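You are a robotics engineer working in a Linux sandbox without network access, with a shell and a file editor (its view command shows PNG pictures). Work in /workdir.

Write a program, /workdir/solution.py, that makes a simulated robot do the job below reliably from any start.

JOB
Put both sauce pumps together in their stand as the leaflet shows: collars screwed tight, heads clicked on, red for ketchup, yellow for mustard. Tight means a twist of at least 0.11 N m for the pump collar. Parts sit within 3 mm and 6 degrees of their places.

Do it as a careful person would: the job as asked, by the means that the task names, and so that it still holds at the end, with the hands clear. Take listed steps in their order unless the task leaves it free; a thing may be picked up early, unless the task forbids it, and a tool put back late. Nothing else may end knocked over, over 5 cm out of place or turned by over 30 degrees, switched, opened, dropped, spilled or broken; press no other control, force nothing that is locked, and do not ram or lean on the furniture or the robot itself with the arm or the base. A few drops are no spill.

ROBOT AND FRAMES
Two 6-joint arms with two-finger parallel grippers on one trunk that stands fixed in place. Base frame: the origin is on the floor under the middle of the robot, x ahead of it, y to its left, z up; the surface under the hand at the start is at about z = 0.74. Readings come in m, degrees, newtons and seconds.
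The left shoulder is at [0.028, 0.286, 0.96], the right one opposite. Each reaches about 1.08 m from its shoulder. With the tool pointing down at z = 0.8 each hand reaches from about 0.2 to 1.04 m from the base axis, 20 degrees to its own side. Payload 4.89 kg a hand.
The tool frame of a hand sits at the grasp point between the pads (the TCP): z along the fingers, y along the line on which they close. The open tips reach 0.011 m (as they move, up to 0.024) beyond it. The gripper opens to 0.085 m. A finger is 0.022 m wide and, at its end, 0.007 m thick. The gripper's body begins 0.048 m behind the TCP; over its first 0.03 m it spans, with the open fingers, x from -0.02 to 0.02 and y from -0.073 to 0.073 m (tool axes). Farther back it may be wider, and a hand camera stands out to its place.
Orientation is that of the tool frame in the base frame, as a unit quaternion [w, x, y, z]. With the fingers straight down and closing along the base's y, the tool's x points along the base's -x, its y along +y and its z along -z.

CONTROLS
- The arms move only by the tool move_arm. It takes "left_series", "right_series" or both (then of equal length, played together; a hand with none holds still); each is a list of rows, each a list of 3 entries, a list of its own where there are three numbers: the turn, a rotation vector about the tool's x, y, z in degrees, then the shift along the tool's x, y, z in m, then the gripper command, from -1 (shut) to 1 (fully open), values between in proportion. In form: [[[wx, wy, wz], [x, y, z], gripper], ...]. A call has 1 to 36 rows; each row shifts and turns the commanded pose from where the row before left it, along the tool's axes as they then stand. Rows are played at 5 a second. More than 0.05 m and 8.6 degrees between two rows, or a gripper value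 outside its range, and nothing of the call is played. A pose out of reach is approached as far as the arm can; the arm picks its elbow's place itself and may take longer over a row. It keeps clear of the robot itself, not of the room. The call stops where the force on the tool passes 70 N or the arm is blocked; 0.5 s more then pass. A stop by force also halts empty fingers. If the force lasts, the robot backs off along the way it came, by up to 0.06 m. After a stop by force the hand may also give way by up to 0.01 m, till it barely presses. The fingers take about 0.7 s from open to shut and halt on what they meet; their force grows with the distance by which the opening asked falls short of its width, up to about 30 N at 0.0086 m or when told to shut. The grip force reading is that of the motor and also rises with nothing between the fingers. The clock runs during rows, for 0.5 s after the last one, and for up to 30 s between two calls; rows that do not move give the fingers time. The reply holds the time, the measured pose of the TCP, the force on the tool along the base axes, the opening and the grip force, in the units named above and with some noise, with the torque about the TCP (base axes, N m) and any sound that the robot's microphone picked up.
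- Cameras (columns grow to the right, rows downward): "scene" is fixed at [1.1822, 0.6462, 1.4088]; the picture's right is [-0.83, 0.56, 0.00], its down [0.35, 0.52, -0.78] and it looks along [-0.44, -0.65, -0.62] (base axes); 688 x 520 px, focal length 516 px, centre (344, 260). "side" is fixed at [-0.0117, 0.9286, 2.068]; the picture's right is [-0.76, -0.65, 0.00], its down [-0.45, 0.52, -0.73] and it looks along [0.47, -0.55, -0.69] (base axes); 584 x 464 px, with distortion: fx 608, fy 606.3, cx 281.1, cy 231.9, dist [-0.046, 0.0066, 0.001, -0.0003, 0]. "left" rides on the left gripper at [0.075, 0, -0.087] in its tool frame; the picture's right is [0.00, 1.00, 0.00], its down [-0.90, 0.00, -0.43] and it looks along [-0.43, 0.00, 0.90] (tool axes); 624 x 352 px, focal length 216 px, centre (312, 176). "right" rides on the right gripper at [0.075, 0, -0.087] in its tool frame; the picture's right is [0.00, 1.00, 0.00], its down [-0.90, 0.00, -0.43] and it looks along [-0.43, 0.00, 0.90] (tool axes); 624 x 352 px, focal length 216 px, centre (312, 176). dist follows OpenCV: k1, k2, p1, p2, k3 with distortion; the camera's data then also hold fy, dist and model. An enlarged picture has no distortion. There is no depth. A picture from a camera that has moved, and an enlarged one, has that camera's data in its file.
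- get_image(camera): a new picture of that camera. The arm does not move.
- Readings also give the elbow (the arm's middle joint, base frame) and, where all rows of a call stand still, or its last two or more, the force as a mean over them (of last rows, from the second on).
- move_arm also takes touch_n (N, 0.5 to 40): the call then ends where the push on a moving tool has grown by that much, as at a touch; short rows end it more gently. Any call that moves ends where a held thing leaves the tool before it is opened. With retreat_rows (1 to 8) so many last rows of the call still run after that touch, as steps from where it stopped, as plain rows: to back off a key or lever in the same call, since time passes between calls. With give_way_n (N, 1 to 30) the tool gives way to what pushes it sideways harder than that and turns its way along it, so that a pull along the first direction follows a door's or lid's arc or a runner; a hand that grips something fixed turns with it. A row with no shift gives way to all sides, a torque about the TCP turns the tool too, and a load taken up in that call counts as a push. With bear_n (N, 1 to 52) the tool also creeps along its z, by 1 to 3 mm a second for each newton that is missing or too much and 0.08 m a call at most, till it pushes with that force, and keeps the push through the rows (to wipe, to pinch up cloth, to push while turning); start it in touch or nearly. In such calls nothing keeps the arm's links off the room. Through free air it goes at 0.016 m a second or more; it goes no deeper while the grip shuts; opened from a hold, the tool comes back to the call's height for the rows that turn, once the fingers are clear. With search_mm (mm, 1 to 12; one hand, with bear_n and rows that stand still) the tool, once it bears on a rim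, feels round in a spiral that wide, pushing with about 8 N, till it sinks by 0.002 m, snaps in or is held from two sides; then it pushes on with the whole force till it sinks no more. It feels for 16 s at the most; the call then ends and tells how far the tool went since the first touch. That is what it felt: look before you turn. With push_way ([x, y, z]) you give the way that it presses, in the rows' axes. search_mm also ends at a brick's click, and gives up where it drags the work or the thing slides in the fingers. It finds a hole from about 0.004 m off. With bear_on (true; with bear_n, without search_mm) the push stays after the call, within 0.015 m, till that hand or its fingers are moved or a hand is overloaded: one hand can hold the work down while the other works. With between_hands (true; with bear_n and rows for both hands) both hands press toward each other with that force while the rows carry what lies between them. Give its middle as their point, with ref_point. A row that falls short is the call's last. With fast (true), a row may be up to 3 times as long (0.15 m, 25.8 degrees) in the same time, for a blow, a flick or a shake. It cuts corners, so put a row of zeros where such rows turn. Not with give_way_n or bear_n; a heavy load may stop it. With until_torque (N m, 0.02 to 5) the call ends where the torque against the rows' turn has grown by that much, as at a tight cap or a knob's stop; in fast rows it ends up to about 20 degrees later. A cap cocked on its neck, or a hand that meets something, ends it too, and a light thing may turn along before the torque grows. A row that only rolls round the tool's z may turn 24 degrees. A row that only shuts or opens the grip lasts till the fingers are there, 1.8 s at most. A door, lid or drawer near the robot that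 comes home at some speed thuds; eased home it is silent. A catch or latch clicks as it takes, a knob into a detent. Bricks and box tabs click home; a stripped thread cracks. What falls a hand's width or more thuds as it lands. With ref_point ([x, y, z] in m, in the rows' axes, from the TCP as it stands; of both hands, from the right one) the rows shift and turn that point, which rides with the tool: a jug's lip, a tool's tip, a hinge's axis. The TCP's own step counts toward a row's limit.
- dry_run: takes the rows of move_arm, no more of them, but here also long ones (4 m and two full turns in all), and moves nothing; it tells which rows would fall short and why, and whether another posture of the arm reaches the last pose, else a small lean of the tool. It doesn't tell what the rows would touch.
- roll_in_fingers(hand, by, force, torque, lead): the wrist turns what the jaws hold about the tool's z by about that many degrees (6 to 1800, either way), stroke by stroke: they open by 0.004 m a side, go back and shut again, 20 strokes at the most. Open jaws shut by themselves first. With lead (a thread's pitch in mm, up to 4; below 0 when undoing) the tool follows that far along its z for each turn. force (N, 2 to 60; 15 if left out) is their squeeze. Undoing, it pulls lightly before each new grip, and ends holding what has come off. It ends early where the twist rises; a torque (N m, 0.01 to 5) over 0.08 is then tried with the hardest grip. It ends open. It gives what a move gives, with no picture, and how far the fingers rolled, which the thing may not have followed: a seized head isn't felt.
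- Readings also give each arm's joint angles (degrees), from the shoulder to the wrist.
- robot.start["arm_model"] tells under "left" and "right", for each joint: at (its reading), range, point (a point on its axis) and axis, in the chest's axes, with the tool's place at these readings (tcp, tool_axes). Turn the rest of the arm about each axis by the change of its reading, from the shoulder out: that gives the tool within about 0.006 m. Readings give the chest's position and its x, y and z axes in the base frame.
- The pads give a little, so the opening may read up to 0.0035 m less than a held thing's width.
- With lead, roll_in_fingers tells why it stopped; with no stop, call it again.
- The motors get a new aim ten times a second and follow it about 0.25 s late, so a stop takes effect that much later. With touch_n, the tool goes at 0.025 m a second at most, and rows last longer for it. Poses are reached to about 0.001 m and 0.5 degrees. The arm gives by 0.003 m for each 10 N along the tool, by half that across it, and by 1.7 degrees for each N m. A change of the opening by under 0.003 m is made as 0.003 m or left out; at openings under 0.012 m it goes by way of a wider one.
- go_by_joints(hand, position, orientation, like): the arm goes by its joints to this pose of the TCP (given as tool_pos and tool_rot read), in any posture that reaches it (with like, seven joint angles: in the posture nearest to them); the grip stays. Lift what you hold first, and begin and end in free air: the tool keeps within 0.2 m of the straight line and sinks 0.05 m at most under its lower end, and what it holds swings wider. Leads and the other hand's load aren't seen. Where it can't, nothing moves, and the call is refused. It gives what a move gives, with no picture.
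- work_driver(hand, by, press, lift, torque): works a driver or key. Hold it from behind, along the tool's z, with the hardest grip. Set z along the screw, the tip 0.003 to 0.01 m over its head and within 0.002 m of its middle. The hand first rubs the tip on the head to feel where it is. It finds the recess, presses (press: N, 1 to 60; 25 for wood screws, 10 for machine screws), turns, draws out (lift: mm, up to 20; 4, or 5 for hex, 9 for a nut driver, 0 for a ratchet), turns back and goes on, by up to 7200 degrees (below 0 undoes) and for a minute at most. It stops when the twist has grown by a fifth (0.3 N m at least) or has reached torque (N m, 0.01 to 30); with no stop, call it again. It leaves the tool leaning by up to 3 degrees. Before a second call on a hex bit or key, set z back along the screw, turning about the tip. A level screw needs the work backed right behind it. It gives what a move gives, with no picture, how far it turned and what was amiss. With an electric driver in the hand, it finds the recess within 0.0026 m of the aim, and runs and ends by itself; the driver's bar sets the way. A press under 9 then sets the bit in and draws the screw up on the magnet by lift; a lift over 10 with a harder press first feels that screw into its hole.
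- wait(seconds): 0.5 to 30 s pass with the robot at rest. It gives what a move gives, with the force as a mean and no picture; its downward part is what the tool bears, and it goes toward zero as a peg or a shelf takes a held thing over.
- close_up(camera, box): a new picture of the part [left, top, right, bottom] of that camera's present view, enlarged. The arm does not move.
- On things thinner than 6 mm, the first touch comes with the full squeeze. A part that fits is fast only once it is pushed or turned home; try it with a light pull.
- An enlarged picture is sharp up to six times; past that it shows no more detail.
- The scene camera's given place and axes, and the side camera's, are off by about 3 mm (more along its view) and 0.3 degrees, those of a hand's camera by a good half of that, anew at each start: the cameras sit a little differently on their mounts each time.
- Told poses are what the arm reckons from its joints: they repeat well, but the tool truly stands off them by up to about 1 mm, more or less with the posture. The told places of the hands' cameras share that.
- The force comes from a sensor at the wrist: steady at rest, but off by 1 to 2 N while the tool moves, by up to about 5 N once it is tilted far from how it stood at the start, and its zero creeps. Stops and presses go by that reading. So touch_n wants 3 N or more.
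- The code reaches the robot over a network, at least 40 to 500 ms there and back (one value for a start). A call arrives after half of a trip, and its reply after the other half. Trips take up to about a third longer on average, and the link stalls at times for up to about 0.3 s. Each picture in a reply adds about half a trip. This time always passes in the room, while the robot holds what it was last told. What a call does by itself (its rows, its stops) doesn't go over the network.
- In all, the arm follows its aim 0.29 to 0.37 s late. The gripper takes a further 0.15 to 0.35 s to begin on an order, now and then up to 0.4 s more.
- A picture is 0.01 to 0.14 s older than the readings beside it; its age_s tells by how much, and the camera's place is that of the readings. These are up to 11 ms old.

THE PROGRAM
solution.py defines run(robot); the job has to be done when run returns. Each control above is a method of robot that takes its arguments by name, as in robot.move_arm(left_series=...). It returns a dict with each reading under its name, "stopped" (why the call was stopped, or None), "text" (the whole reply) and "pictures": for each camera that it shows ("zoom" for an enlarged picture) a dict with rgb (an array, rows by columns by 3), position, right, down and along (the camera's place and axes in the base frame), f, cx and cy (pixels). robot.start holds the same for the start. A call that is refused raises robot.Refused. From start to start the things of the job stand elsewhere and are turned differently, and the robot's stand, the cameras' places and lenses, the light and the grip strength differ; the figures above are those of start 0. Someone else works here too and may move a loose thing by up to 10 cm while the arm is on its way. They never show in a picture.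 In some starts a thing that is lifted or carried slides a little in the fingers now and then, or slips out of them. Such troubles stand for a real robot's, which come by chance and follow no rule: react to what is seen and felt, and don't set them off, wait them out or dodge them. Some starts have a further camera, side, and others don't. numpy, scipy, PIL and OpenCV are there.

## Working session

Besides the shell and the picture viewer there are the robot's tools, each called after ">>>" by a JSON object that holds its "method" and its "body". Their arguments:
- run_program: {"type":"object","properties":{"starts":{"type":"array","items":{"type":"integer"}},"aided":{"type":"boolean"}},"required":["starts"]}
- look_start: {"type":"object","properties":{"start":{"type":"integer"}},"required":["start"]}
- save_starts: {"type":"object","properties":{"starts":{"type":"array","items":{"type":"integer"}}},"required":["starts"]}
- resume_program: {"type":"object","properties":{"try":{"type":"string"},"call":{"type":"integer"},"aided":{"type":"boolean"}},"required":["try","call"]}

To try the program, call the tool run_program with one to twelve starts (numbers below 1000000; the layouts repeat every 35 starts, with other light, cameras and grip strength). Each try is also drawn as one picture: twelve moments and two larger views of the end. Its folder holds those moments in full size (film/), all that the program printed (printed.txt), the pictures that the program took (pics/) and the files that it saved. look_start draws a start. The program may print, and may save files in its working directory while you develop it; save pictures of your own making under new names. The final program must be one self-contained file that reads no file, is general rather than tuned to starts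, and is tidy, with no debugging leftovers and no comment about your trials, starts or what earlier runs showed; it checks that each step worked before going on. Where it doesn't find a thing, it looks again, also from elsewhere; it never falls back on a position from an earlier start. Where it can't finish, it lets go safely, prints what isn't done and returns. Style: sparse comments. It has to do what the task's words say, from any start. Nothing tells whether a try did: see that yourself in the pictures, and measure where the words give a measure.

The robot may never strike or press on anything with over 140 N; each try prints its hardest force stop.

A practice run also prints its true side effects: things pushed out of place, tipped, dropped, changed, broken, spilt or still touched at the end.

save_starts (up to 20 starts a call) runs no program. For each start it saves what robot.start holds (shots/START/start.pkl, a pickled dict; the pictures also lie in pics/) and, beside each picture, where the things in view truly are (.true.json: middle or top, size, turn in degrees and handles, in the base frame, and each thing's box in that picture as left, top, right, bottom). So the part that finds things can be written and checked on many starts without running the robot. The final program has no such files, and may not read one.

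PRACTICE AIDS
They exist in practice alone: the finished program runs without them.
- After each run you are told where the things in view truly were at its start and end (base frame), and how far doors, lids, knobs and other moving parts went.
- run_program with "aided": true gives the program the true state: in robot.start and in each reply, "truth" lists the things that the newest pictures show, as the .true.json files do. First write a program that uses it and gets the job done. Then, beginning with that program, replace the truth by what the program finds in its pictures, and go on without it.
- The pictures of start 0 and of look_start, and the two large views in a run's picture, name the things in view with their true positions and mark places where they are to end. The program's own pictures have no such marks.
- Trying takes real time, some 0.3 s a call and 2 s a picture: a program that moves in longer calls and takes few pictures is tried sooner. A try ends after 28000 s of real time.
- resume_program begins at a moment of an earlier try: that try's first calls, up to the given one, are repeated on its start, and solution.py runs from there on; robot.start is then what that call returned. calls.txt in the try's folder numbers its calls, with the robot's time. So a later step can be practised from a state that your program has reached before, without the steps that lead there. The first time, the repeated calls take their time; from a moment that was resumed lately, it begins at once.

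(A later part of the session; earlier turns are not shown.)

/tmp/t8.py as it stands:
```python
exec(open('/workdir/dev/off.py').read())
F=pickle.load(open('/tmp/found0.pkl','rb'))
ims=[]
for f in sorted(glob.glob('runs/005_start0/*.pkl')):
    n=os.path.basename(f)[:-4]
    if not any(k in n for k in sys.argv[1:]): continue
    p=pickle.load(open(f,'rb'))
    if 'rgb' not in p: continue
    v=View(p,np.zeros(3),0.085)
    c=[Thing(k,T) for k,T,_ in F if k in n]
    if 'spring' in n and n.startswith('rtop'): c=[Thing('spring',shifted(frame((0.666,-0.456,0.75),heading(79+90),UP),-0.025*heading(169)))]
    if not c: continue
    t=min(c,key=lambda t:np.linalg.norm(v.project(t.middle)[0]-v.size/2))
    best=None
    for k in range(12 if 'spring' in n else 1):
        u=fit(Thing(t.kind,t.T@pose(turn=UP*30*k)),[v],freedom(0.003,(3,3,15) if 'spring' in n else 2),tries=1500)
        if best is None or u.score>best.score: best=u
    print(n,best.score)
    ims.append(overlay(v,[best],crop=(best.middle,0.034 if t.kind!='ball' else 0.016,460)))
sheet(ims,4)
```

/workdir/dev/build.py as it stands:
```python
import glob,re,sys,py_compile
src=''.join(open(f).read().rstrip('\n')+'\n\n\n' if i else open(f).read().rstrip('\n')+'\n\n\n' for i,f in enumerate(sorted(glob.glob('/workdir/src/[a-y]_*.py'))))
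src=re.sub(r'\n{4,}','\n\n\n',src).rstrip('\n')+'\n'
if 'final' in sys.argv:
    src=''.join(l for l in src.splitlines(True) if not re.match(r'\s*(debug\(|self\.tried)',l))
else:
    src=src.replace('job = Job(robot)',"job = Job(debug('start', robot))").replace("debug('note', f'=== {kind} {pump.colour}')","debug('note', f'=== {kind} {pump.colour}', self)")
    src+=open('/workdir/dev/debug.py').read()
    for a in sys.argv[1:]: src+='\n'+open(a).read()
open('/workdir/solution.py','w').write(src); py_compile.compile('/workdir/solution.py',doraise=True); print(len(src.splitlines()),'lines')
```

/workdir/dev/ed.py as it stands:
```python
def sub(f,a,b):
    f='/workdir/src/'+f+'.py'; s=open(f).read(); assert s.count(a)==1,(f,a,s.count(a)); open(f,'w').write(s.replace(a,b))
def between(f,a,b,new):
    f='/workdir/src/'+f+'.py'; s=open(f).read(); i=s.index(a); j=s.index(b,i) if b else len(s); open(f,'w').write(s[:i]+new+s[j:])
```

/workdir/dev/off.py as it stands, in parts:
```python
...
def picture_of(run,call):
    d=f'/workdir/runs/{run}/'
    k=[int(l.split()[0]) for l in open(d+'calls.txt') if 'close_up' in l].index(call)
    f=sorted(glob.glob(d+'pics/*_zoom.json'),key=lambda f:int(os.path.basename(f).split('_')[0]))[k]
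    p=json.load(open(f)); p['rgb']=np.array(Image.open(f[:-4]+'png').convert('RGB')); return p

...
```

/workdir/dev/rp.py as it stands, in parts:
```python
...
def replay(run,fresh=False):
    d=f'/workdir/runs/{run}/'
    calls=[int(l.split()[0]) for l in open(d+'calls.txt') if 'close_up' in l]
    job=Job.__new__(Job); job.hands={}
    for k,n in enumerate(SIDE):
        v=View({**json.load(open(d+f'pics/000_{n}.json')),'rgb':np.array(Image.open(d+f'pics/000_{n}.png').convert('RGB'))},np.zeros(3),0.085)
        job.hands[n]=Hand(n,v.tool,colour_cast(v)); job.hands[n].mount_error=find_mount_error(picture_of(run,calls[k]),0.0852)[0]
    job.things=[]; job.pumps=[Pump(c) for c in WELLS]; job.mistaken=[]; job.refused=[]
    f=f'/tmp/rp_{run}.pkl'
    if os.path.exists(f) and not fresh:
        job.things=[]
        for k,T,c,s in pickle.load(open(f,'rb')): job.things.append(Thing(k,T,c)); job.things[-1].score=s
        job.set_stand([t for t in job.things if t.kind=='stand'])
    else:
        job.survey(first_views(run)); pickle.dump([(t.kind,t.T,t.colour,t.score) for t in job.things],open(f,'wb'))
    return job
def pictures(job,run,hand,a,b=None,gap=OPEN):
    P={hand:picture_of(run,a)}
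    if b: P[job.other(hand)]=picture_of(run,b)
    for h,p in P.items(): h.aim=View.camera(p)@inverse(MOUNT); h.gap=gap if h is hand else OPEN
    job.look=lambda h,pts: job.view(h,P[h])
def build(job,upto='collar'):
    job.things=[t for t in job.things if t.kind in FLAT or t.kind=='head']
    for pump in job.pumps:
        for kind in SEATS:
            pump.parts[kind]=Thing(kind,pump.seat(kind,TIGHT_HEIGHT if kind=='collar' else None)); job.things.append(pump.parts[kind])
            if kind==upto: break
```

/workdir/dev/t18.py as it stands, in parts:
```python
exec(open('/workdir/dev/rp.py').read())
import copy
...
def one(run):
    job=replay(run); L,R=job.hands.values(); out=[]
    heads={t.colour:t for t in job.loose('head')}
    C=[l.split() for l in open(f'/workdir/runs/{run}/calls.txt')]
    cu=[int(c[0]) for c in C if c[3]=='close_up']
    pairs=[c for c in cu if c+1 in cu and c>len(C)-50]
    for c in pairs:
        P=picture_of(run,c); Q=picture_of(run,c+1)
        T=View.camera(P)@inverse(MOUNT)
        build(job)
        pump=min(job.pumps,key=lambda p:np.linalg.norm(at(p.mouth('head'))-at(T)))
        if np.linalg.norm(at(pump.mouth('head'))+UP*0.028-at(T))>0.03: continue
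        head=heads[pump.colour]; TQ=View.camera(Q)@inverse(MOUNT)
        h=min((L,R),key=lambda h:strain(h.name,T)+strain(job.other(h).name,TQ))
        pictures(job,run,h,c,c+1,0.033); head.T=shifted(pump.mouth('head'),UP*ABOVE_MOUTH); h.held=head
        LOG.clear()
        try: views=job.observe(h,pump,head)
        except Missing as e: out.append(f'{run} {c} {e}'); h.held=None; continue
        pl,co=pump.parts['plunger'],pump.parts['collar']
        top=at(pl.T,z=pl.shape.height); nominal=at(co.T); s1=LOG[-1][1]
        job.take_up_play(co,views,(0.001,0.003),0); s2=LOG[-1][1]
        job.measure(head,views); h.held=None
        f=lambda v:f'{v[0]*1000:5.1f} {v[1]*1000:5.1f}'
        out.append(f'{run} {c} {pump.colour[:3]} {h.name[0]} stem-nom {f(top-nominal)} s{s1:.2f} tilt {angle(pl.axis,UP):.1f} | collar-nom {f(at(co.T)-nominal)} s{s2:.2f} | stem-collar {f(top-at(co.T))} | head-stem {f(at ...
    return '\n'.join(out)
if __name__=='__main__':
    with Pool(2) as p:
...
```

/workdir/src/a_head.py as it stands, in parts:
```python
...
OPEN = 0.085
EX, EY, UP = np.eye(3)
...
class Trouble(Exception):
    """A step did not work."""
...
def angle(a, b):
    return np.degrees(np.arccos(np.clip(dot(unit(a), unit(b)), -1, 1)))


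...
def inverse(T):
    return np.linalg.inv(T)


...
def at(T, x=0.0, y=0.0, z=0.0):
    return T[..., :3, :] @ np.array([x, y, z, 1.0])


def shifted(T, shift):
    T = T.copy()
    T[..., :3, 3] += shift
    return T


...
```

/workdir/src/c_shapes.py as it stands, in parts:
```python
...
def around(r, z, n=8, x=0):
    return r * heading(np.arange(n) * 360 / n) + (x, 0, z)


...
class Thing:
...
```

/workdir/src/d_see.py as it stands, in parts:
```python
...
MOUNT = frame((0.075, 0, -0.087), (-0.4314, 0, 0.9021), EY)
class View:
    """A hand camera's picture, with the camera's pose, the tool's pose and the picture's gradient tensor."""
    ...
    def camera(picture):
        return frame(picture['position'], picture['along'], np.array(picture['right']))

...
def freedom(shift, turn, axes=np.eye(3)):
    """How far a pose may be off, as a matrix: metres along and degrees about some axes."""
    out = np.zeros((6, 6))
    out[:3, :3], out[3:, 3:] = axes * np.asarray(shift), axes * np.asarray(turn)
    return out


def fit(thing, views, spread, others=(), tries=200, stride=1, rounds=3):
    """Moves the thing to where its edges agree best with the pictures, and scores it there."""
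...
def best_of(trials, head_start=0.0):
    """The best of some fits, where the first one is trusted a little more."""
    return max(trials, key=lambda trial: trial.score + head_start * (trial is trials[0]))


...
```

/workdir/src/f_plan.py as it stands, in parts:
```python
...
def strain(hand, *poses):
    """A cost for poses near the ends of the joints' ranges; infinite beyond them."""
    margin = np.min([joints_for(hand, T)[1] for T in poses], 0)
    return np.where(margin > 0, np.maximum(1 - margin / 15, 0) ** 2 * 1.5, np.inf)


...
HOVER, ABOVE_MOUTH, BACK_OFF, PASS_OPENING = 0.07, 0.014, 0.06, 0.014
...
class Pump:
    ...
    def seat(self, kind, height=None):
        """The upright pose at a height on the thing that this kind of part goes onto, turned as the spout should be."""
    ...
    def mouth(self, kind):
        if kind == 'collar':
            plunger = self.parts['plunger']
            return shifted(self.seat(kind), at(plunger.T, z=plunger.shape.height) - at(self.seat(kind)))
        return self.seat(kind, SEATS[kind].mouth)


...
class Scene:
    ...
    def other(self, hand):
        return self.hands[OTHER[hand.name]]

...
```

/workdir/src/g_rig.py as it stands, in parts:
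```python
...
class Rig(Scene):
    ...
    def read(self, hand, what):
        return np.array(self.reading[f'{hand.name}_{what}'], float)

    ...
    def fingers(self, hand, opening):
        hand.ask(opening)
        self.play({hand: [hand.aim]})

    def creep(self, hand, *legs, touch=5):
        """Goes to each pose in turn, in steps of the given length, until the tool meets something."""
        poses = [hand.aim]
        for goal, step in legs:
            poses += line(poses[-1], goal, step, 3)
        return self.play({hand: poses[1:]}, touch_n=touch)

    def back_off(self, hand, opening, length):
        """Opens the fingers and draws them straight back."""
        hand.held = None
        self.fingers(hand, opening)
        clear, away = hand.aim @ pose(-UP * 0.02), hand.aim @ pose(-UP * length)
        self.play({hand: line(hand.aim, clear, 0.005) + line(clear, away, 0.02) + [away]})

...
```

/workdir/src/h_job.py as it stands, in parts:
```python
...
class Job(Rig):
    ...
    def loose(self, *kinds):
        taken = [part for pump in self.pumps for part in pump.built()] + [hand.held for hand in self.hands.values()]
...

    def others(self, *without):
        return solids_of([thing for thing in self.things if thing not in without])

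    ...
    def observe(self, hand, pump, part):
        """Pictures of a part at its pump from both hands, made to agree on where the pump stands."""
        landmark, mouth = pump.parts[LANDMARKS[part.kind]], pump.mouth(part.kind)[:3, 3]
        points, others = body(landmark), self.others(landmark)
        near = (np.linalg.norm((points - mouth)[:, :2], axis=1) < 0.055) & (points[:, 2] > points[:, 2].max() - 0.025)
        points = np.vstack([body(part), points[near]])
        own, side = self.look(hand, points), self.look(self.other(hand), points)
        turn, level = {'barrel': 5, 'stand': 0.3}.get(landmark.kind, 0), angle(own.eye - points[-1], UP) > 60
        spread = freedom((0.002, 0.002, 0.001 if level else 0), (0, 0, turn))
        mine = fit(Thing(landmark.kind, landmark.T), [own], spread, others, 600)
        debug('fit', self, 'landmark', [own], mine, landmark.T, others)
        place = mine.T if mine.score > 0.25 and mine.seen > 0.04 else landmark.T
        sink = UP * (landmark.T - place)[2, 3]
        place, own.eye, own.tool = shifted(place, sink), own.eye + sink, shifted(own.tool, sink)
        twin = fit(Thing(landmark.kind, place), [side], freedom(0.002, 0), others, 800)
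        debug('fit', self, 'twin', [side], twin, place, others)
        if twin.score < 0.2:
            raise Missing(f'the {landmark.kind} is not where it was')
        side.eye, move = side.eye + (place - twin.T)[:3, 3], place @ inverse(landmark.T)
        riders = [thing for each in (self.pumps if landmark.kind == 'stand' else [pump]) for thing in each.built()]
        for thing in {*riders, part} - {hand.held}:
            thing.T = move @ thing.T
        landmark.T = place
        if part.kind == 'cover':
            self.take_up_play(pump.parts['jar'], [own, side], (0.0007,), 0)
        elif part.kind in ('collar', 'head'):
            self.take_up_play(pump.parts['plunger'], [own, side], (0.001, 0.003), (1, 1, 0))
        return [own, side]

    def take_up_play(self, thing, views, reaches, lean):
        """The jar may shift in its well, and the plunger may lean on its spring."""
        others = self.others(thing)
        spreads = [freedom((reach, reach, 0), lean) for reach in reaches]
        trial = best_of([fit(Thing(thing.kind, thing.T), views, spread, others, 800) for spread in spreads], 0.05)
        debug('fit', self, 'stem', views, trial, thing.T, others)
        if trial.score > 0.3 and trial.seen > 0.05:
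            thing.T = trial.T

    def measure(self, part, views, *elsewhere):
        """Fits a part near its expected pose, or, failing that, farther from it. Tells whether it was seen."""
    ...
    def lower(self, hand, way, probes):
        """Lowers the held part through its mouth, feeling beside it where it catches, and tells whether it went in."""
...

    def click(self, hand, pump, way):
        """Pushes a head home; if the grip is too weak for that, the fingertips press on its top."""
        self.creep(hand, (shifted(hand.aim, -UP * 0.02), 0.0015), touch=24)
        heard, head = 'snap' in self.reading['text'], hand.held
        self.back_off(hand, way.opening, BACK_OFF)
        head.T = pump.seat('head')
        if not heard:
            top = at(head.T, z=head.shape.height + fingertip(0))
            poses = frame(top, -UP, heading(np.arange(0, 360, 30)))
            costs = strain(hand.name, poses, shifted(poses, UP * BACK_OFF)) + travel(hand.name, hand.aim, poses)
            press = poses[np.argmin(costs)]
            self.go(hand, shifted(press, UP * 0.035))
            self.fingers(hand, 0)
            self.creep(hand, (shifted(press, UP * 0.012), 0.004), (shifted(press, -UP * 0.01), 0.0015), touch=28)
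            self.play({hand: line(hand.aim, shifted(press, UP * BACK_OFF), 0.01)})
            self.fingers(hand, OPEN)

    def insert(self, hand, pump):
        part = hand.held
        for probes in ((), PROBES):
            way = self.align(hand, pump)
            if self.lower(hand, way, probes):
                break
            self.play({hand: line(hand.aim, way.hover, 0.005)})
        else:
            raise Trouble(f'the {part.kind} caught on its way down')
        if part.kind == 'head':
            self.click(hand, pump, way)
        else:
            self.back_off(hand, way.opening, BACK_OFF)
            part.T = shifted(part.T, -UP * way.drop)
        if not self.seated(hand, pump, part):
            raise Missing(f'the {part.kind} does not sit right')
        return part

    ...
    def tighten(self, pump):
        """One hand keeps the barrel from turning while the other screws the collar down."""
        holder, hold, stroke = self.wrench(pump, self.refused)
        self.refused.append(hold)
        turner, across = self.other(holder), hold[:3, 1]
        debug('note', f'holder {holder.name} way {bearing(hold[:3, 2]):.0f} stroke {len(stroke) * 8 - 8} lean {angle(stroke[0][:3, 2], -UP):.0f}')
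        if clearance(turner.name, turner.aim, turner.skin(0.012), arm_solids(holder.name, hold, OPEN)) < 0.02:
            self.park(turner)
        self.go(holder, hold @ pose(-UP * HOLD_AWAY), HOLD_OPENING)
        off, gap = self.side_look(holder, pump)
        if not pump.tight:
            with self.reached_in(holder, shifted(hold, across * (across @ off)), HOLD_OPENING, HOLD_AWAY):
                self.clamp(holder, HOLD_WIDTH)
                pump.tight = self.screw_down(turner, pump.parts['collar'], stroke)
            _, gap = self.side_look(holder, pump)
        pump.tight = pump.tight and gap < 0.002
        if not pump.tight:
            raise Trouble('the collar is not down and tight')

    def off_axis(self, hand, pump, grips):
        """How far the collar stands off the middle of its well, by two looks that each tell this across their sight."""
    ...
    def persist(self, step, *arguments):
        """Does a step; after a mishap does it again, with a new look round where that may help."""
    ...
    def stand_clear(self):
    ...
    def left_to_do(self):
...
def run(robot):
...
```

```bash
cd /workdir && for f in runs/0[3-5]*/log.txt; do awk -v f=$f '/=== head/{h=1} /=== (jar|cover|barrel|ball|spring|plunger|collar)/{h=0} h&&/lowered/{print}' $f; done | sed 's/.*short \([-0-9.]*\) of depth \([0-9.]*\).*/\1/' | sort -n | tr '\n' ' '; echo; grep -A40 "=== head red" runs/050_start1421/log.txt | cut -c1-220; for f in runs/0[3-5]*/log.txt; do echo -n "$(grep -c 'snap' $f) "; done
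```

```text
5.5 6.6 6.7 6.7 6.7 6.8 6.9 7.0 7.0 7.0 7.1 7.3 7.3 7.5 7.6 7.6 7.6 7.7 7.7 7.7 7.8 7.8 7.8 7.9 7.9 7.9 8.1 8.3 8.3 8.3 8.3 8.4 8.4 8.4 8.4 8.5 8.6 8.6 8.6 8.6 8.6 8.6 8.7 8.7 8.7 8.7 8.8 8.8 8.8 8.9 9.0 9.0 9.0 9.0 9.0 9.0 9.0 9.0 9.1 9.1 9.1 9.1 9.1 9.1 9.1 9.2 9.2 9.2 9.2 9.3 9.3 9.4 9.4 9.5 9.5 9.7 10.0 10.5 10.7 10.7 10.8 11.0 11.7 11.8 11.9 12.0 12.1 12.1 12.1 12.2 12.3 12.5 12.5 
  === head red
   call 341 cpu 133
    grasp left head at [ 734.7  345.5  758.9] tilt 0 lean 0/0 low 4.5 open 50
    #123 inspect head s0.64 seen 0.40 judged 0.46 moved [ 0.4  0.4 -0.4] 0.2d tilt 0.2 TRUE err [ 0.6  1.6 -0.6] tilt 0
  shut 33.6 for 33.6
    #124 landmark cover s0.48 seen 0.35 moved [ 1.6  1.3  0. ] 0.0d tilt 0.0 TRUE err [ 0.9  1.  -0. ] tilt 0
    #125 twin cover s0.55 seen 0.32 moved [ 0.2 -0.1 -0.9] 0.0d tilt 0.0 TRUE err [ 1.1  1.  -0.9] tilt 0
    #126 stem plunger s0.48 seen 0.43 moved [ 0.2 -0.7  0. ] 0.3d tilt 1.1 TRUE err [ 1.6  1.4 -0. ] tilt 1
    #127 part head s0.46 seen 0.57 moved [ 0.1  0.3 -0.5] 1.5d tilt 1.5 TRUE err [ 1.3  1.3 -0.5] tilt 1
    [353 t823.2] left at [ 763.4  112.7  939.9] F [ 1.  -0.4  1.5] gap 33.6 {'touch_n': 5} stopped in row 15 (left hand): the force on the tool changed by as muc []
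  lowered: short 8.3 of depth 11.0, drop 0.0
    [354 t826.9] left at [ 763.7  112.2  931. ] F [-0.4  0.6 20.9] gap 33.6 {'touch_n': 24}  ['heard: snap']
    [356 t831.4] left at [ 764.3  112.3  980.4] F [ 0.3 -0.1 -0.2] gap 46.1 {}  []
    #128 landmark cover s0.47 seen 0.38 moved [ 0.1  0.1  0. ] 0.0d tilt 0.0 TRUE err [ 1.   1.1 -0. ] tilt 0
    #129 twin cover s0.56 seen 0.33 moved [ 0.3 -0.1 -0.9] 0.0d tilt 0.0 TRUE err [ 1.4  1.  -0.9] tilt 0
    #130 stem plunger s0.35 seen 0.12 moved [-0.   0.1 -0. ] 0.0d tilt 1.1 TRUE err [ 0.7  1.6 -0. ] tilt 1
    #131 part head s0.47 seen 0.80 moved [ 0.1  0.1  0.6] 0.5d tilt 0.5 TRUE err [ 2.1  1.4 -0.5] tilt 1
  seated: off [ 0.2  0.1  0.6] tilt 0.5 yaw 0.3
  === head yellow
   call 358 cpu 139
    grasp right head at [ 697.5 -202.9  759.1] tilt 0 lean 0/0 low 4.5 open 50
    #132 inspect head s0.69 seen 0.41 judged 0.50 moved [ 0.3  0.5 -0.4] 0.3d tilt 0.4 TRUE err [ -34.6 -320.8 -157.3] tilt 1
  shut 33.6 for 33.6
    #133 landmark cover s0.50 seen 0.36 moved [ 0.7 -0.3  0. ] 0.0d tilt 0.0 TRUE err [ 0.3  0.7 -0. ] tilt 0
    #134 twin cover s0.54 seen 0.21 moved [ 1.   0.5 -2.3] 0.0d tilt 0.0 TRUE err [ 1.3  1.2 -2.3] tilt 0
    #135 stem plunger s0.49 seen 0.40 moved [-0.5 -0.4  0. ] 0.4d tilt 1.3 TRUE err [ 0.  -0.1 -0. ] tilt 1
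    #136 part head s0.50 seen 0.64 moved [-0.7  0.7  0.6] 1.3d tilt 1.5 TRUE err [  -3.4 -117.1   25.1] tilt 1
    [370 t865.2] right at [759.3  -7.8 938.6] F [-0.3  0.2  0.8] gap 33.6 {'touch_n': 5} stopped in row 16 (right hand): the force on the tool changed by as mu []
  lowered: short 7.7 of depth 11.0, drop 0.0
    [371 t868.8] right at [760.2  -7.  930.7] F [  0.    0.3  19.5] gap 33.6 {'touch_n': 24}  ['heard: snap']
    [373 t873.4] right at [759.3  -9.2 979.2] F [ 0.5  0.1  0.1] gap 46.1 {}  []
    #137 landmark cover s0.56 seen 0.36 moved [-0.1 -0.2  0. ] 0.0d tilt 0.0 TRUE err [ 0.2  0.5 -0. ] tilt 0
    #138 twin cover s0.58 seen 0.20 moved [ 1.1  0.5 -2.4] 0.0d tilt 0.0 TRUE err [ 1.3  1.1 -2.4] tilt 0
    #139 stem plunger s0.50 seen 0.11 moved [ 0.2  0.   0. ] 0.0d tilt 1.3 TRUE err [ 0.2 -1.3 -0. ] tilt 1
    #140 part head s0.53 seen 0.86 moved [ 0.1  1.4  0.9] 0.4d tilt 0.4 TRUE err [  -2.4 -117.6   -0.1] tilt 1
  seated: off [-0.1  1.3  0.9] tilt 0.4 yaw -0.2
0 0 0 0 0 0 2 2 2 2 2 2 2 2 2 2 2 2 0 2 2 2 2 2 0 2 0 2 2 2 2 2 2 2 2 0 2 2 2 2 2 2 2 2 2 2 2 2 2 2 2 2 
```

```bash
cd /workdir && export OMP_NUM_THREADS=1 && grep -c "touch_n': 28" runs/0[3-5]*/log.txt | grep -v ":0"; python3 dev/build.py >/dev/null; cat > dev/t19.py <<'EOF'
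exec(open('/workdir/dev/rp.py').read())
def debug(what,*a): pass
def one(run):
    job=replay(run); L,R=job.hands.values(); out=[]
    heads={t.colour:t for t in job.loose('head')}
    C=[l.split() for l in open(f'/workdir/runs/{run}/calls.txt')]
    cu=[int(c[0]) for c in C if c[3]=='close_up']
    pairs=[c for c in cu if c+1 in cu and c>len(C)-42]
    if '1445' in run: pairs=[409,414,556,559]+pairs
    play=job.take_up_play
    for c in pairs:
        P=picture_of(run,c); Q=picture_of(run,c+1)
        T=View.camera(P)@inverse(MOUNT)
        build(job)
        pump=min(job.pumps,key=lambda p:np.linalg.norm(at(p.mouth('head'))-at(T)))
        if np.linalg.norm(at(pump.mouth('head'))+UP*0.028-at(T))>0.03: continue
        head=heads[pump.colour]; TQ=View.camera(Q)@inverse(MOUNT)
        h=min((L,R),key=lambda h:strain(h.name,T)+strain(job.other(h).name,TQ))
        pictures(job,run,h,c,c+1,0.033); head.T=shifted(pump.mouth('head'),UP*ABOVE_MOUTH); h.held=head
        job.take_up_play=lambda *a:None
        try: views=job.observe(h,pump,head)
        except Missing as e: h.held=None; continue
        h.held=None
        pl=pump.parts['plunger']; others=job.others(pl); T0=pl.T; top0=at(T0,z=0.078)
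        f=lambda t:f'{(at(t.T,z=0.078)-top0)[0]*1000:4.1f} {(at(t.T,z=0.078)-top0)[1]*1000:4.1f} s{t.score:.2f}'
        t0=time.time()
        cur=[fit(Thing('plunger',T0),views,freedom((r,r,0),(1,1,0)),others,800) for r in (0.001,0.003)]
        t1=time.time()
        ms=[fit(Thing('plunger',shifted(T0,s)),views,freedom((0.001,0.001,0),(1,1,0)),others,300) for s in [0,*around(0.0022,0,6)]]
        t2=time.time()
        ms.sort(key=lambda t:-t.score)
        alt=[t for t in ms if np.linalg.norm(at(t.T,z=0.078)-at(ms[0].T,z=0.078))>0.0012]
        b=best_of(cur,0.05); d=np.linalg.norm(at(b.T,z=0.078)-at(ms[0].T,z=0.078))*1000
        out.append(f'{run[-4:]} {c} cur {f(b)} | multi {f(ms[0])} | d {d:.1f}{"*" if d>1 else " "} | alt {f(alt[0]) if alt else ""}')
    return '\n'.join(out)+f'  {t1-t0:.1f} {t2-t1:.1f}'
if __name__=='__main__':
    with Pool(2) as p:
        for m in p.imap(one,sys.argv[1:]): print(m,flush=True)
EOF
timeout 560 python3 dev/t19.py $(for s in $(seq 1436 1447); do echo 055_start$s; done); python3 dev/build.py final
```

```text
1436 397 cur  1.4 -1.4 s0.55 | multi  1.4 -1.4 s0.55 | d 0.0  | alt -1.1 -2.2 s0.35
1436 414 cur -0.3  2.4 s0.42 | multi -0.3  2.4 s0.41 | d 0.0  | alt  0.5 -2.1 s0.27  0.1 0.6
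1437 343 cur  0.2  1.1 s0.53 | multi  0.2  1.1 s0.53 | d 0.0  | alt -2.3  0.1 s0.34
1437 361 cur  0.2  0.7 s0.52 | multi  0.2  0.7 s0.52 | d 0.0  | alt -0.3 -1.9 s0.33  0.1 0.1
1438 447 cur -0.8 -0.4 s0.58 | multi -1.0 -0.5 s0.59 | d 0.2  | alt  1.3  1.4 s0.47
1438 451 cur -0.9 -0.1 s0.55 | multi -1.5 -0.6 s0.59 | d 0.7  | alt  1.3  1.7 s0.42
1438 468 cur  1.0  0.5 s0.47 | multi  2.1 -1.5 s0.58 | d 2.3* | alt  1.0  0.5 s0.47
1438 471 cur  2.2 -1.7 s0.62 | multi  2.2 -1.7 s0.61 | d 0.0  | alt  0.5  1.1 s0.49  0.0 0.1
1439 353 cur  0.1  1.2 s0.45 | multi  0.5  1.3 s0.45 | d 0.4  | alt -2.5  0.3 s0.27
1439 370 cur  1.8 -1.2 s0.60 | multi  1.9 -1.2 s0.61 | d 0.1  | alt  0.3  1.3 s0.42  0.0 0.1
1440 360 cur  1.2  1.1 s0.59 | multi  1.3  1.2 s0.59 | d 0.1  | alt -1.2 -0.9 s0.35
1440 363 cur  0.6  0.6 s0.52 | multi  1.4  1.2 s0.57 | d 1.0* | alt -1.2 -0.9 s0.40
1440 381 cur -1.9 -0.8 s0.46 | multi -1.9 -0.7 s0.47 | d 0.2  | alt -2.2  1.7 s0.30
1440 384 cur -1.8 -0.9 s0.51 | multi -1.8 -0.7 s0.53 | d 0.2  | alt -2.2  1.8 s0.32  0.1 0.2
1441 358 cur -1.1  1.2 s0.56 | multi -1.1  1.2 s0.56 | d 0.0  | alt -2.4  0.1 s0.43
1441 361 cur -1.1  1.3 s0.55 | multi -1.1  1.3 s0.55 | d 0.0  | alt -2.9 -0.4 s0.41
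1441 378 cur -0.2 -0.9 s0.55 | multi -0.0 -1.2 s0.58 | d 0.3  | alt -0.9  0.4 s0.44  0.1 0.2
1442 347 cur  0.3 -1.1 s0.44 | multi  0.3 -1.1 s0.44 | d 0.0  | alt -0.9 -1.1 s0.37
1442 351 cur  0.4 -0.1 s0.52 | multi  0.4 -0.1 s0.52 | d 0.0  | alt  0.6  1.2 s0.40
1442 354 cur  0.3 -0.1 s0.52 | multi  0.3 -0.1 s0.52 | d 0.0  | alt  0.7  2.3 s0.37
1442 374 cur  1.0  0.9 s0.55 | multi  1.0  0.9 s0.55 | d 0.0  | alt  2.2 -1.5 s0.38  0.1 0.2
1443 375 cur -0.0 -0.8 s0.41 | multi -0.2 -1.9 s0.43 | d 1.1* | alt  0.4  1.7 s0.26
1443 393 cur -0.6  0.8 s0.57 | multi -0.5  1.2 s0.61 | d 0.4  | alt -1.1 -2.0 s0.36
1443 398 cur  1.7  1.0 s0.61 | multi  1.7  1.2 s0.61 | d 0.2  | alt  1.2 -1.8 s0.39  0.1 0.2
1444 356 cur -0.0  1.0 s0.51 | multi  0.1  1.2 s0.52 | d 0.2  | alt -1.5 -1.6 s0.30
1444 359 cur  0.1  1.1 s0.53 | multi  0.1  1.1 s0.53 | d 0.0  | alt -1.5 -1.6 s0.32
1444 377 cur -0.0 -0.2 s0.42 | multi -0.0 -0.2 s0.42 | d 0.0  | alt -0.4  1.8 s0.32
1444 380 cur -0.0 -0.1 s0.40 | multi -0.0 -0.1 s0.40 | d 0.0  | alt -0.2  1.3 s0.38  0.0 0.2
1445 409 cur  0.7  2.2 s0.35 | multi  0.9  2.2 s0.36 | d 0.2  | alt -0.3  2.5 s0.35
1445 414 cur  0.4  2.5 s0.34 | multi  1.1  2.3 s0.33 | d 0.8  | alt -0.2  2.6 s0.29
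1445 556 cur -0.7  2.9 s0.54 | multi -0.6  2.8 s0.54 | d 0.0  | alt  0.7  0.5 s0.42
1445 559 cur  0.7  0.7 s0.42 | multi -0.5  3.0 s0.52 | d 2.6* | alt  0.7  0.7 s0.42
1445 696 cur  0.1  2.9 s0.42 | multi  0.1  2.9 s0.42 | d 0.0  | alt  2.7  0.8 s0.26
1445 699 cur  0.2  2.4 s0.42 | multi  0.2  2.6 s0.45 | d 0.3  | alt -0.0  0.9 s0.30  0.1 0.2
1446 364 cur  0.1  0.6 s0.62 | multi  0.1  0.6 s0.62 | d 0.0  | alt -1.4 -0.9 s0.36
1446 381 cur -0.9 -0.4 s0.45 | multi -1.0 -1.1 s0.47 | d 0.7  | alt -0.6  0.9 s0.41  0.1 0.2
1447 368 cur -1.5  1.8 s0.46 | multi -1.3  2.1 s0.50 | d 0.4  | alt -2.1  0.7 s0.33
1447 385 cur -0.7  0.4 s0.48 | multi -0.7  0.4 s0.48 | d 0.0  | alt -1.0 -1.7 s0.30  0.1 0.2
2194 lines
```

```bash
cd /workdir && sed -n 1,76p src/g_rig.py; cat dev/resume.py; cat dev/ed.py
```

```text
# ---------------------------------------------------------------- the robot

class Rig(Scene):
    """Moves the arms and takes pictures, and keeps track of both."""

    def __init__(self, robot):
        views = {name: View(robot.start['pictures'][name], np.zeros(3), OPEN) for name in SIDE}
        super().__init__({name: Hand(name, view.tool, colour_cast(view)) for name, view in views.items()})
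        self.robot, self.reading, self.lenses = robot, robot.start, views
        for hand in self.hands.values():
            self.compare(hand, hand.aim)

    def read(self, hand, what):
        return np.array(self.reading[f'{hand.name}_{what}'], float)

    def tool(self, hand):
        """The tool's pose as last read, in the frame that its camera's pictures are in."""
        told = Rotation.from_quat(np.roll(self.read(hand, 'tool_rot'), -1))
        turn = Rotation.from_rotvec(hand.bias[3:], degrees=True) * told
        return pose(self.read(hand, 'tool_pos') + hand.bias[:3], turn.as_rotvec(degrees=True))

    def compare(self, hand, pictured):
        T = self.tool(hand)
        hand.bias = hand.bias + np.r_[pictured[:3, 3] - T[:3, 3], T[:3, :3] @ turn_between(T, pictured)]

    def take(self, reading, moved=()):
        """Rows go on from the commanded pose, which isn't told: it is reckoned from the rows and the readings."""
        self.reading = reading
        for hand in self.hands.values():
            now, hand.gap = self.tool(hand), float(self.read(hand, 'finger_gap'))
            upset = reading['stopped'] or not close(now, hand.aim, 0.0025, 1.5)
            if upset or hand in moved:
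                hand.calm = 0 if upset else hand.calm + 1
                share = 1 / np.clip(hand.calm, 1, 4)
                turn, shift = turn_between(hand.aim, now), (now - hand.aim)[:3, 3]
                hand.aim = shifted(hand.aim @ pose(turn=turn * share), shift * share)
            if hand.held:
                hand.held.T = now @ inverse(hand.hold)
        for hand in self.hands.values():
            if hand.held and hand.gap < min(0.4 * hand.width, 0.004):
                part, hand.held = hand.held, None
                self.things.remove(part)
                raise Missing(f'the {part.kind} has slipped out')

    def play(self, paths, **options):
        """Moves the tools through their poses, and tells whether that went without a stop."""
        count = max(map(len, paths.values()))
        for first in range(0, count, 36):
            series, moved = {}, []
            for hand, poses in paths.items():
                poses = [hand.aim] + [poses[min(k, len(poses) - 1)] for k in range(first, min(count, first + 36))]
                series[hand.name + '_series'] = [
                    [turn_between(A, B).round(4).tolist(), (inverse(A) @ B)[:3, 3].round(6).tolist(), float(hand.grip)]
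                    for A, B in zip(poses, poses[1:])]
                if not all(close(hand.aim, T, 1e-6, 1e-4) for T in poses):
                    moved.append(hand)
                hand.aim = poses[-1]
            wanted = {hand: hand.aim for hand in paths}
            try:
                reading = self.robot.move_arm(**series, **options)
            except self.robot.Refused as refusal:
                self.take(self.robot.wait(seconds=0.5))
                raise Trouble(f'a move was refused: {refusal}')
            debug('play', self, paths, options, reading)
            self.take(reading, moved)
            if self.reading['stopped'] or any(not close(hand.aim, T, 0.004, 2) for hand, T in wanted.items()):
                return False
        return True

    def fingers(self, hand, opening):
        hand.ask(opening)
        self.play({hand: [hand.aim]})

    def creep(self, hand, *legs, touch=5):
import sys,subprocess,pickle,base64
run,call,body=sys.argv[1:4]
state=base64.b64encode(open(f'/workdir/runs/{run}/state/{call}.pkl','rb').read())
open('/tmp/_res.py','w').write(f'''
import base64
def run(robot):
    S=pickle.loads(base64.b64decode({state!r}))
    spy=debug('start',robot)
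    start=dict(robot.start); start['pictures']={{n:robot.get_image(camera=n)['pictures'][n] for n in SIDE}}
    spy.start=start
    job=Job(spy)
    for n,d in S['hands'].items():
        vars(job.hands[n]).update({{k:v for k,v in d.items() if k in ('aim','gap','grip','mount_error','calm','cast')}})
    job.things=[Thing(*t[:3]) for t in S['things']]
    for t,s in zip(job.things,S['things']): t.score=s[3] if len(s)>3 else 0.4
    for p,d in zip(job.pumps,S['pumps']): p.parts={{k:job.things[i] for k,i in d.items()}}
    resumed(job,robot)

'''+open(body).read())
subprocess.run(['python3','/workdir/dev/build.py','/tmp/_res.py'])
def sub(f,a,b):
    f='/workdir/src/'+f+'.py'; s=open(f).read(); assert s.count(a)==1,(f,a,s.count(a)); open(f,'w').write(s.replace(a,b))
def between(f,a,b,new):
    f='/workdir/src/'+f+'.py'; s=open(f).read(); i=s.index(a); j=s.index(b,i) if b else len(s); open(f,'w').write(s[:i]+new+s[j:])
```

```bash
cd /workdir && export OMP_NUM_THREADS=1 && python3 - <<'EOF'
exec(open('dev/ed.py').read())
between('h_job',"        if part.kind == 'cover':\n            self.take_up_play","        debug('fit', self, 'stem'",'''        if part.kind == 'cover':
            self.take_up_play(pump.parts['jar'], [own, side], freedom((0.0007, 0.0007, 0), 0))
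        elif part.kind in ('collar', 'head'):
            upright = [shifted(pump.seat('plunger'), shift) for shift in (0, *around(0.0022, 0, 6))]
            self.take_up_play(pump.parts['plunger'], [own, side], freedom((0.001, 0.001, 0), (1, 1, 0)), *upright)
        return [own, side]

    def take_up_play(self, thing, views, spread, *elsewhere):
        """The jar may shift in its well, and the plunger may lean on its spring."""
        others = self.others(thing)
        trial = best_of([fit(Thing(thing.kind, T), views, spread, others, 500) for T in (thing.T, *elsewhere)], 0.02)
''')
sub('h_job','''    def click(self, hand, pump, way):
        """Pushes a head home; if the grip is too weak for that, the fingertips press on its top."""
        self.creep(hand, (shifted(hand.aim, -UP * 0.02), 0.0015), touch=24)
        heard, head = 'snap' in self.reading['text'], hand.held
''','''    def on_stem(self, hand, pump):
        """Eases off the held head, and looks whether the stem has entered it."""
        head = hand.held
        self.play({hand: [shifted(hand.aim, UP * 0.001)] * 2})
        seen = self.measure(head, self.observe(hand, pump, head), pump.mouth('head'))
        debug('note', f'on stem: {seen} tilt {angle(head.axis, UP):.1f} in {(pump.mouth("head") - head.T)[2, 3] * 1000:.1f}')
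        return seen and angle(head.axis, UP) < 4.5 and (pump.mouth('head') - head.T)[2, 3] > 0.002

    def click(self, hand, pump, way):
        """Pushes a head home, by the fingertips if the grip is too weak. One that missed the stem is kept in hand."""
        self.creep(hand, (shifted(hand.aim, -UP * 0.02), 0.0015), touch=24)
        heard, head = 'snap' in self.reading['text'], hand.held
        if not heard and not self.on_stem(hand, pump):
            return False
''')
sub('h_job','''            self.fingers(hand, OPEN)

    def insert(''','''            self.fingers(hand, OPEN)
        return True

    def insert(''')
sub('h_job','''            if self.lower(hand, way, probes):
                break
''','''            if self.lower(hand, way, probes) and (part.kind != 'head' or self.click(hand, pump, way)):
                break
''')
sub('h_job','''        if part.kind == 'head':
            self.click(hand, pump, way)
        else:
            self.back_off(hand, way.opening, BACK_OFF)
''','''        if hand.held:
            self.back_off(hand, way.opening, BACK_OFF)
''')
sub('h_job','''            raise Trouble('the collar is not down and tight')
''','''            raise Trouble('the collar is not down and tight')
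        pump.parts['plunger'].T = pump.seat('plunger')
''')
EOF
grep -n "def insert" -A22 src/h_job.py; ls runs/050_start1421/state runs/050_start3/state; grep -A1 "=== head" runs/050_start3/log.txt; ls /tmp/*.py dev/*.py | tr '\n' ' '
```

```text
417:    def insert(self, hand, pump):
418-        part = hand.held
419-        for probes in ((), PROBES):
420-            way = self.align(hand, pump)
421-            if self.lower(hand, way, probes) and (part.kind != 'head' or self.click(hand, pump, way)):
422-                break
423-            self.play({hand: line(hand.aim, way.hover, 0.005)})
424-        else:
425-            raise Trouble(f'the {part.kind} caught on its way down')
426-        if hand.held:
427-            self.back_off(hand, way.opening, BACK_OFF)
428-            part.T = shifted(part.T, -UP * way.drop)
429-        if not self.seated(hand, pump, part):
430-            raise Missing(f'the {part.kind} does not sit right')
431-        return part
432-
433-    def put_on(self, pump, kind):
434-        hand, part = next((hand for hand in self.hands.values() if hand.held), None), None
435-        one_short = len(self.loose(kind)) < sum(kind not in other.parts for other in self.pumps)
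436-        if hand is None and one_short and not any(map(pump.bears, self.loose(kind))):
437-            part = self.landed(pump, kind)
438-        pump.parts[kind] = part or self.insert(hand or self.fetch(pump, kind), pump)
439-
runs/050_start1421/state:
108.pkl
124.pkl
141.pkl
158.pkl
175.pkl
192.pkl
208.pkl
224.pkl
292.pkl
3.pkl
341.pkl
358.pkl
44.pkl
60.pkl
76.pkl
92.pkl

runs/050_start3/state:
104.pkl
120.pkl
139.pkl
155.pkl
172.pkl
189.pkl
206.pkl
223.pkl
239.pkl
255.pkl
3.pkl
305.pkl
365.pkl
386.pkl
72.pkl
88.pkl
  === head red
   call 365 cpu 140
--
  === head yellow
   call 386 cpu 148
/tmp/_res.py /tmp/a.py /tmp/b.py /tmp/b0.py /tmp/b1.py /tmp/b2.py /tmp/b3.py /tmp/bdrop.py /tmp/body.py /tmp/body_spout.py /tmp/c.py /tmp/c1.py /tmp/c2.py /tmp/d1.py /tmp/d2.py /tmp/d3.py /tmp/d4.py /tmp/e.py /tmp/e1.py /tmp/e2.py /tmp/e3.py /tmp/e4.py /tmp/e5.py /tmp/e6.py /tmp/e7.py /tmp/e8.py /tmp/e9.py /tmp/f1.py /tmp/f2.py /tmp/f3.py /tmp/f4.py /tmp/l1.py /tmp/lint.py /tmp/o1.py /tmp/p1.py /tmp/s27.py /tmp/s6.py /tmp/sol_018.py /tmp/st.py /tmp/t.py /tmp/t1.py /tmp/t2.py /tmp/t3.py /tmp/t4.py /tmp/t5.py /tmp/t6.py /tmp/t7.py /tmp/t8.py /tmp/tidy1.py /tmp/tidy2.py /tmp/tidy3.py /tmp/v.py /tmp/w1.py /tmp/wb.py dev/base0.py dev/build.py dev/collect1.py dev/debug.py dev/drift.py dev/e1.py dev/e10.py dev/e11.py dev/e2.py dev/e3.py dev/e3h.py dev/e4.py dev/e5.py dev/e6.py dev/e7.py dev/e8.py dev/e9.py dev/ed.py dev/endoff.py dev/mont.py dev/off.py dev/ov.py dev/pics.py dev/rect.py dev/resume.py dev/rp.py dev/sheet.py dev/sidev.py dev/stat.py dev/t10.py dev/t11.py dev/t12.py dev/t13.py dev/t14.py dev/t15.py dev/t16.py dev/t17.py dev/t18.py dev/t19.py dev/t7.py dev/t8.py dev/t9.py dev/tmc.py dev/tplan.py dev/twrench.py 
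```

```bash
cd /workdir && export OMP_NUM_THREADS=1 && cat > /tmp/body_miss.py <<'EOF'
def resumed(job, robot):
    red, yel = job.pumps
    red.tight = yel.tight = True
    lower, creep, n = job.lower, job.creep, [0]
    def bad_lower(hand, way, probes):
        n[0] += 1
        if n[0] <= 3:
            off = [(0.005, 0, 0), (0, -0.005, 0), (-0.003, 0.002, 0)][n[0] - 1]
            for name in ('hover', 'entry', 'final'):
                setattr(way, name, shifted(getattr(way, name), np.array(off)))
            lower(hand, way, ())
            return True
        return lower(hand, way, probes)
    job.lower = bad_lower
    debug('note', '=== head red')
    job.persist(job.put_on, red, 'head')
    job.creep = lambda hand, *legs, touch=5: creep(hand, *legs, touch=8 if touch == 24 else touch)
    debug('note', '=== head yellow')
    job.persist(job.put_on, yel, 'head')
    job.creep = creep
    for pump in job.pumps:
        job.persist(job.aim_spout, pump)
    job.stand_clear()
    print(list(job.left_to_do()))
EOF
python3 dev/resume.py 050_start1421 341 /tmp/body_miss.py
```

```text
2364 lines
```

>>> {"method": "resume_program", "body": {"try": "050_start1421", "call": 341, "aided": true}}

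```text
start 1421: the program ran to its end; ended at 1095 s after 140 calls; force stops 0; side effects: none; picture: runs/056_start1421/film.png
truly, at the start (base frame, m): sauce pump stand middle [0.761, 0.052, 0.765], turned -90.0 degrees; sauce jar middle [0.953, 0.428, 0.788], turned 31.0 degrees; steel jar cover middle [0.88, 0.275, 0.759], turned -90.0 degrees; pump barrel middle [0.775, 0.41, 0.801], turned -90.0 degrees; valve ball middle [0.657, 0.296, 0.756], turned 123.0 degrees; pump spring middle [0.781, 0.503, 0.75], turned -2.0 degrees; pump plunger middle [0.718, 0.269, 0.787], turned 96.0 degrees; sauce jar middle [0.947, -0.315, 0.789], turned -46.0 degrees; steel jar cover middle [0.88, -0.175, 0.759], turned -90.0 degrees; pump barrel middle [0.842, -0.415, 0.758], turned 113.0 degrees; valve ball middle [0.704, -0.295, 0.756], turned 110.0 degrees; pump spring middle [0.811, -0.252, 0.773], turned -4.0 degrees; pump plunger middle [0.739, -0.118, 0.787], turned -145.0 degrees; pump collar middle [0.656, 0.225, 0.755], turned 76.0 degrees; red pump head middle [0.725, 0.332, 0.759], turned -37.0 degrees; pump collar middle [0.646, -0.131, 0.754], turned 25.0 degrees
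truly, at the end (base frame, m): sauce pump stand middle [0.761, 0.052, 0.765], turned -90.0 degrees; sauce jar middle [0.76, 0.113, 0.79], turned -38.0 degrees; steel jar cover middle [0.759, 0.113, 0.838], turned -89.0 degrees; pump barrel middle [0.758, 0.113, 0.817], turned -108.0 degrees; valve ball middle [0.758, 0.114, 0.777], turned 149.0 degrees; pump plunger middle [0.758, 0.112, 0.876], turned -42.0 degrees; sauce jar middle [0.762, -0.009, 0.79], turned -11.0 degrees; steel jar cover middle [0.761, -0.009, 0.838], turned -120.0 degrees; pump barrel middle [0.761, -0.008, 0.817], turned -170.0 degrees; pump spring middle [0.761, -0.008, 0.812], turned 23.0 degrees; pump plunger middle [0.76, -0.008, 0.876], turned -111.0 degrees; pump collar middle [0.758, 0.113, 0.867], turned 64.0 degrees; red pump head middle [0.742, 0.112, 0.916], turned -89.0 degrees; pump collar middle [0.761, -0.008, 0.867], turned 53.0 degrees; yellow pump head middle [0.743, -0.008, 0.915], turned -89.0 degrees; blue drying board middle [0.795, 0.335, 0.753], turned -90.0 degrees
Mishap: the head does not sit right.
[]
```

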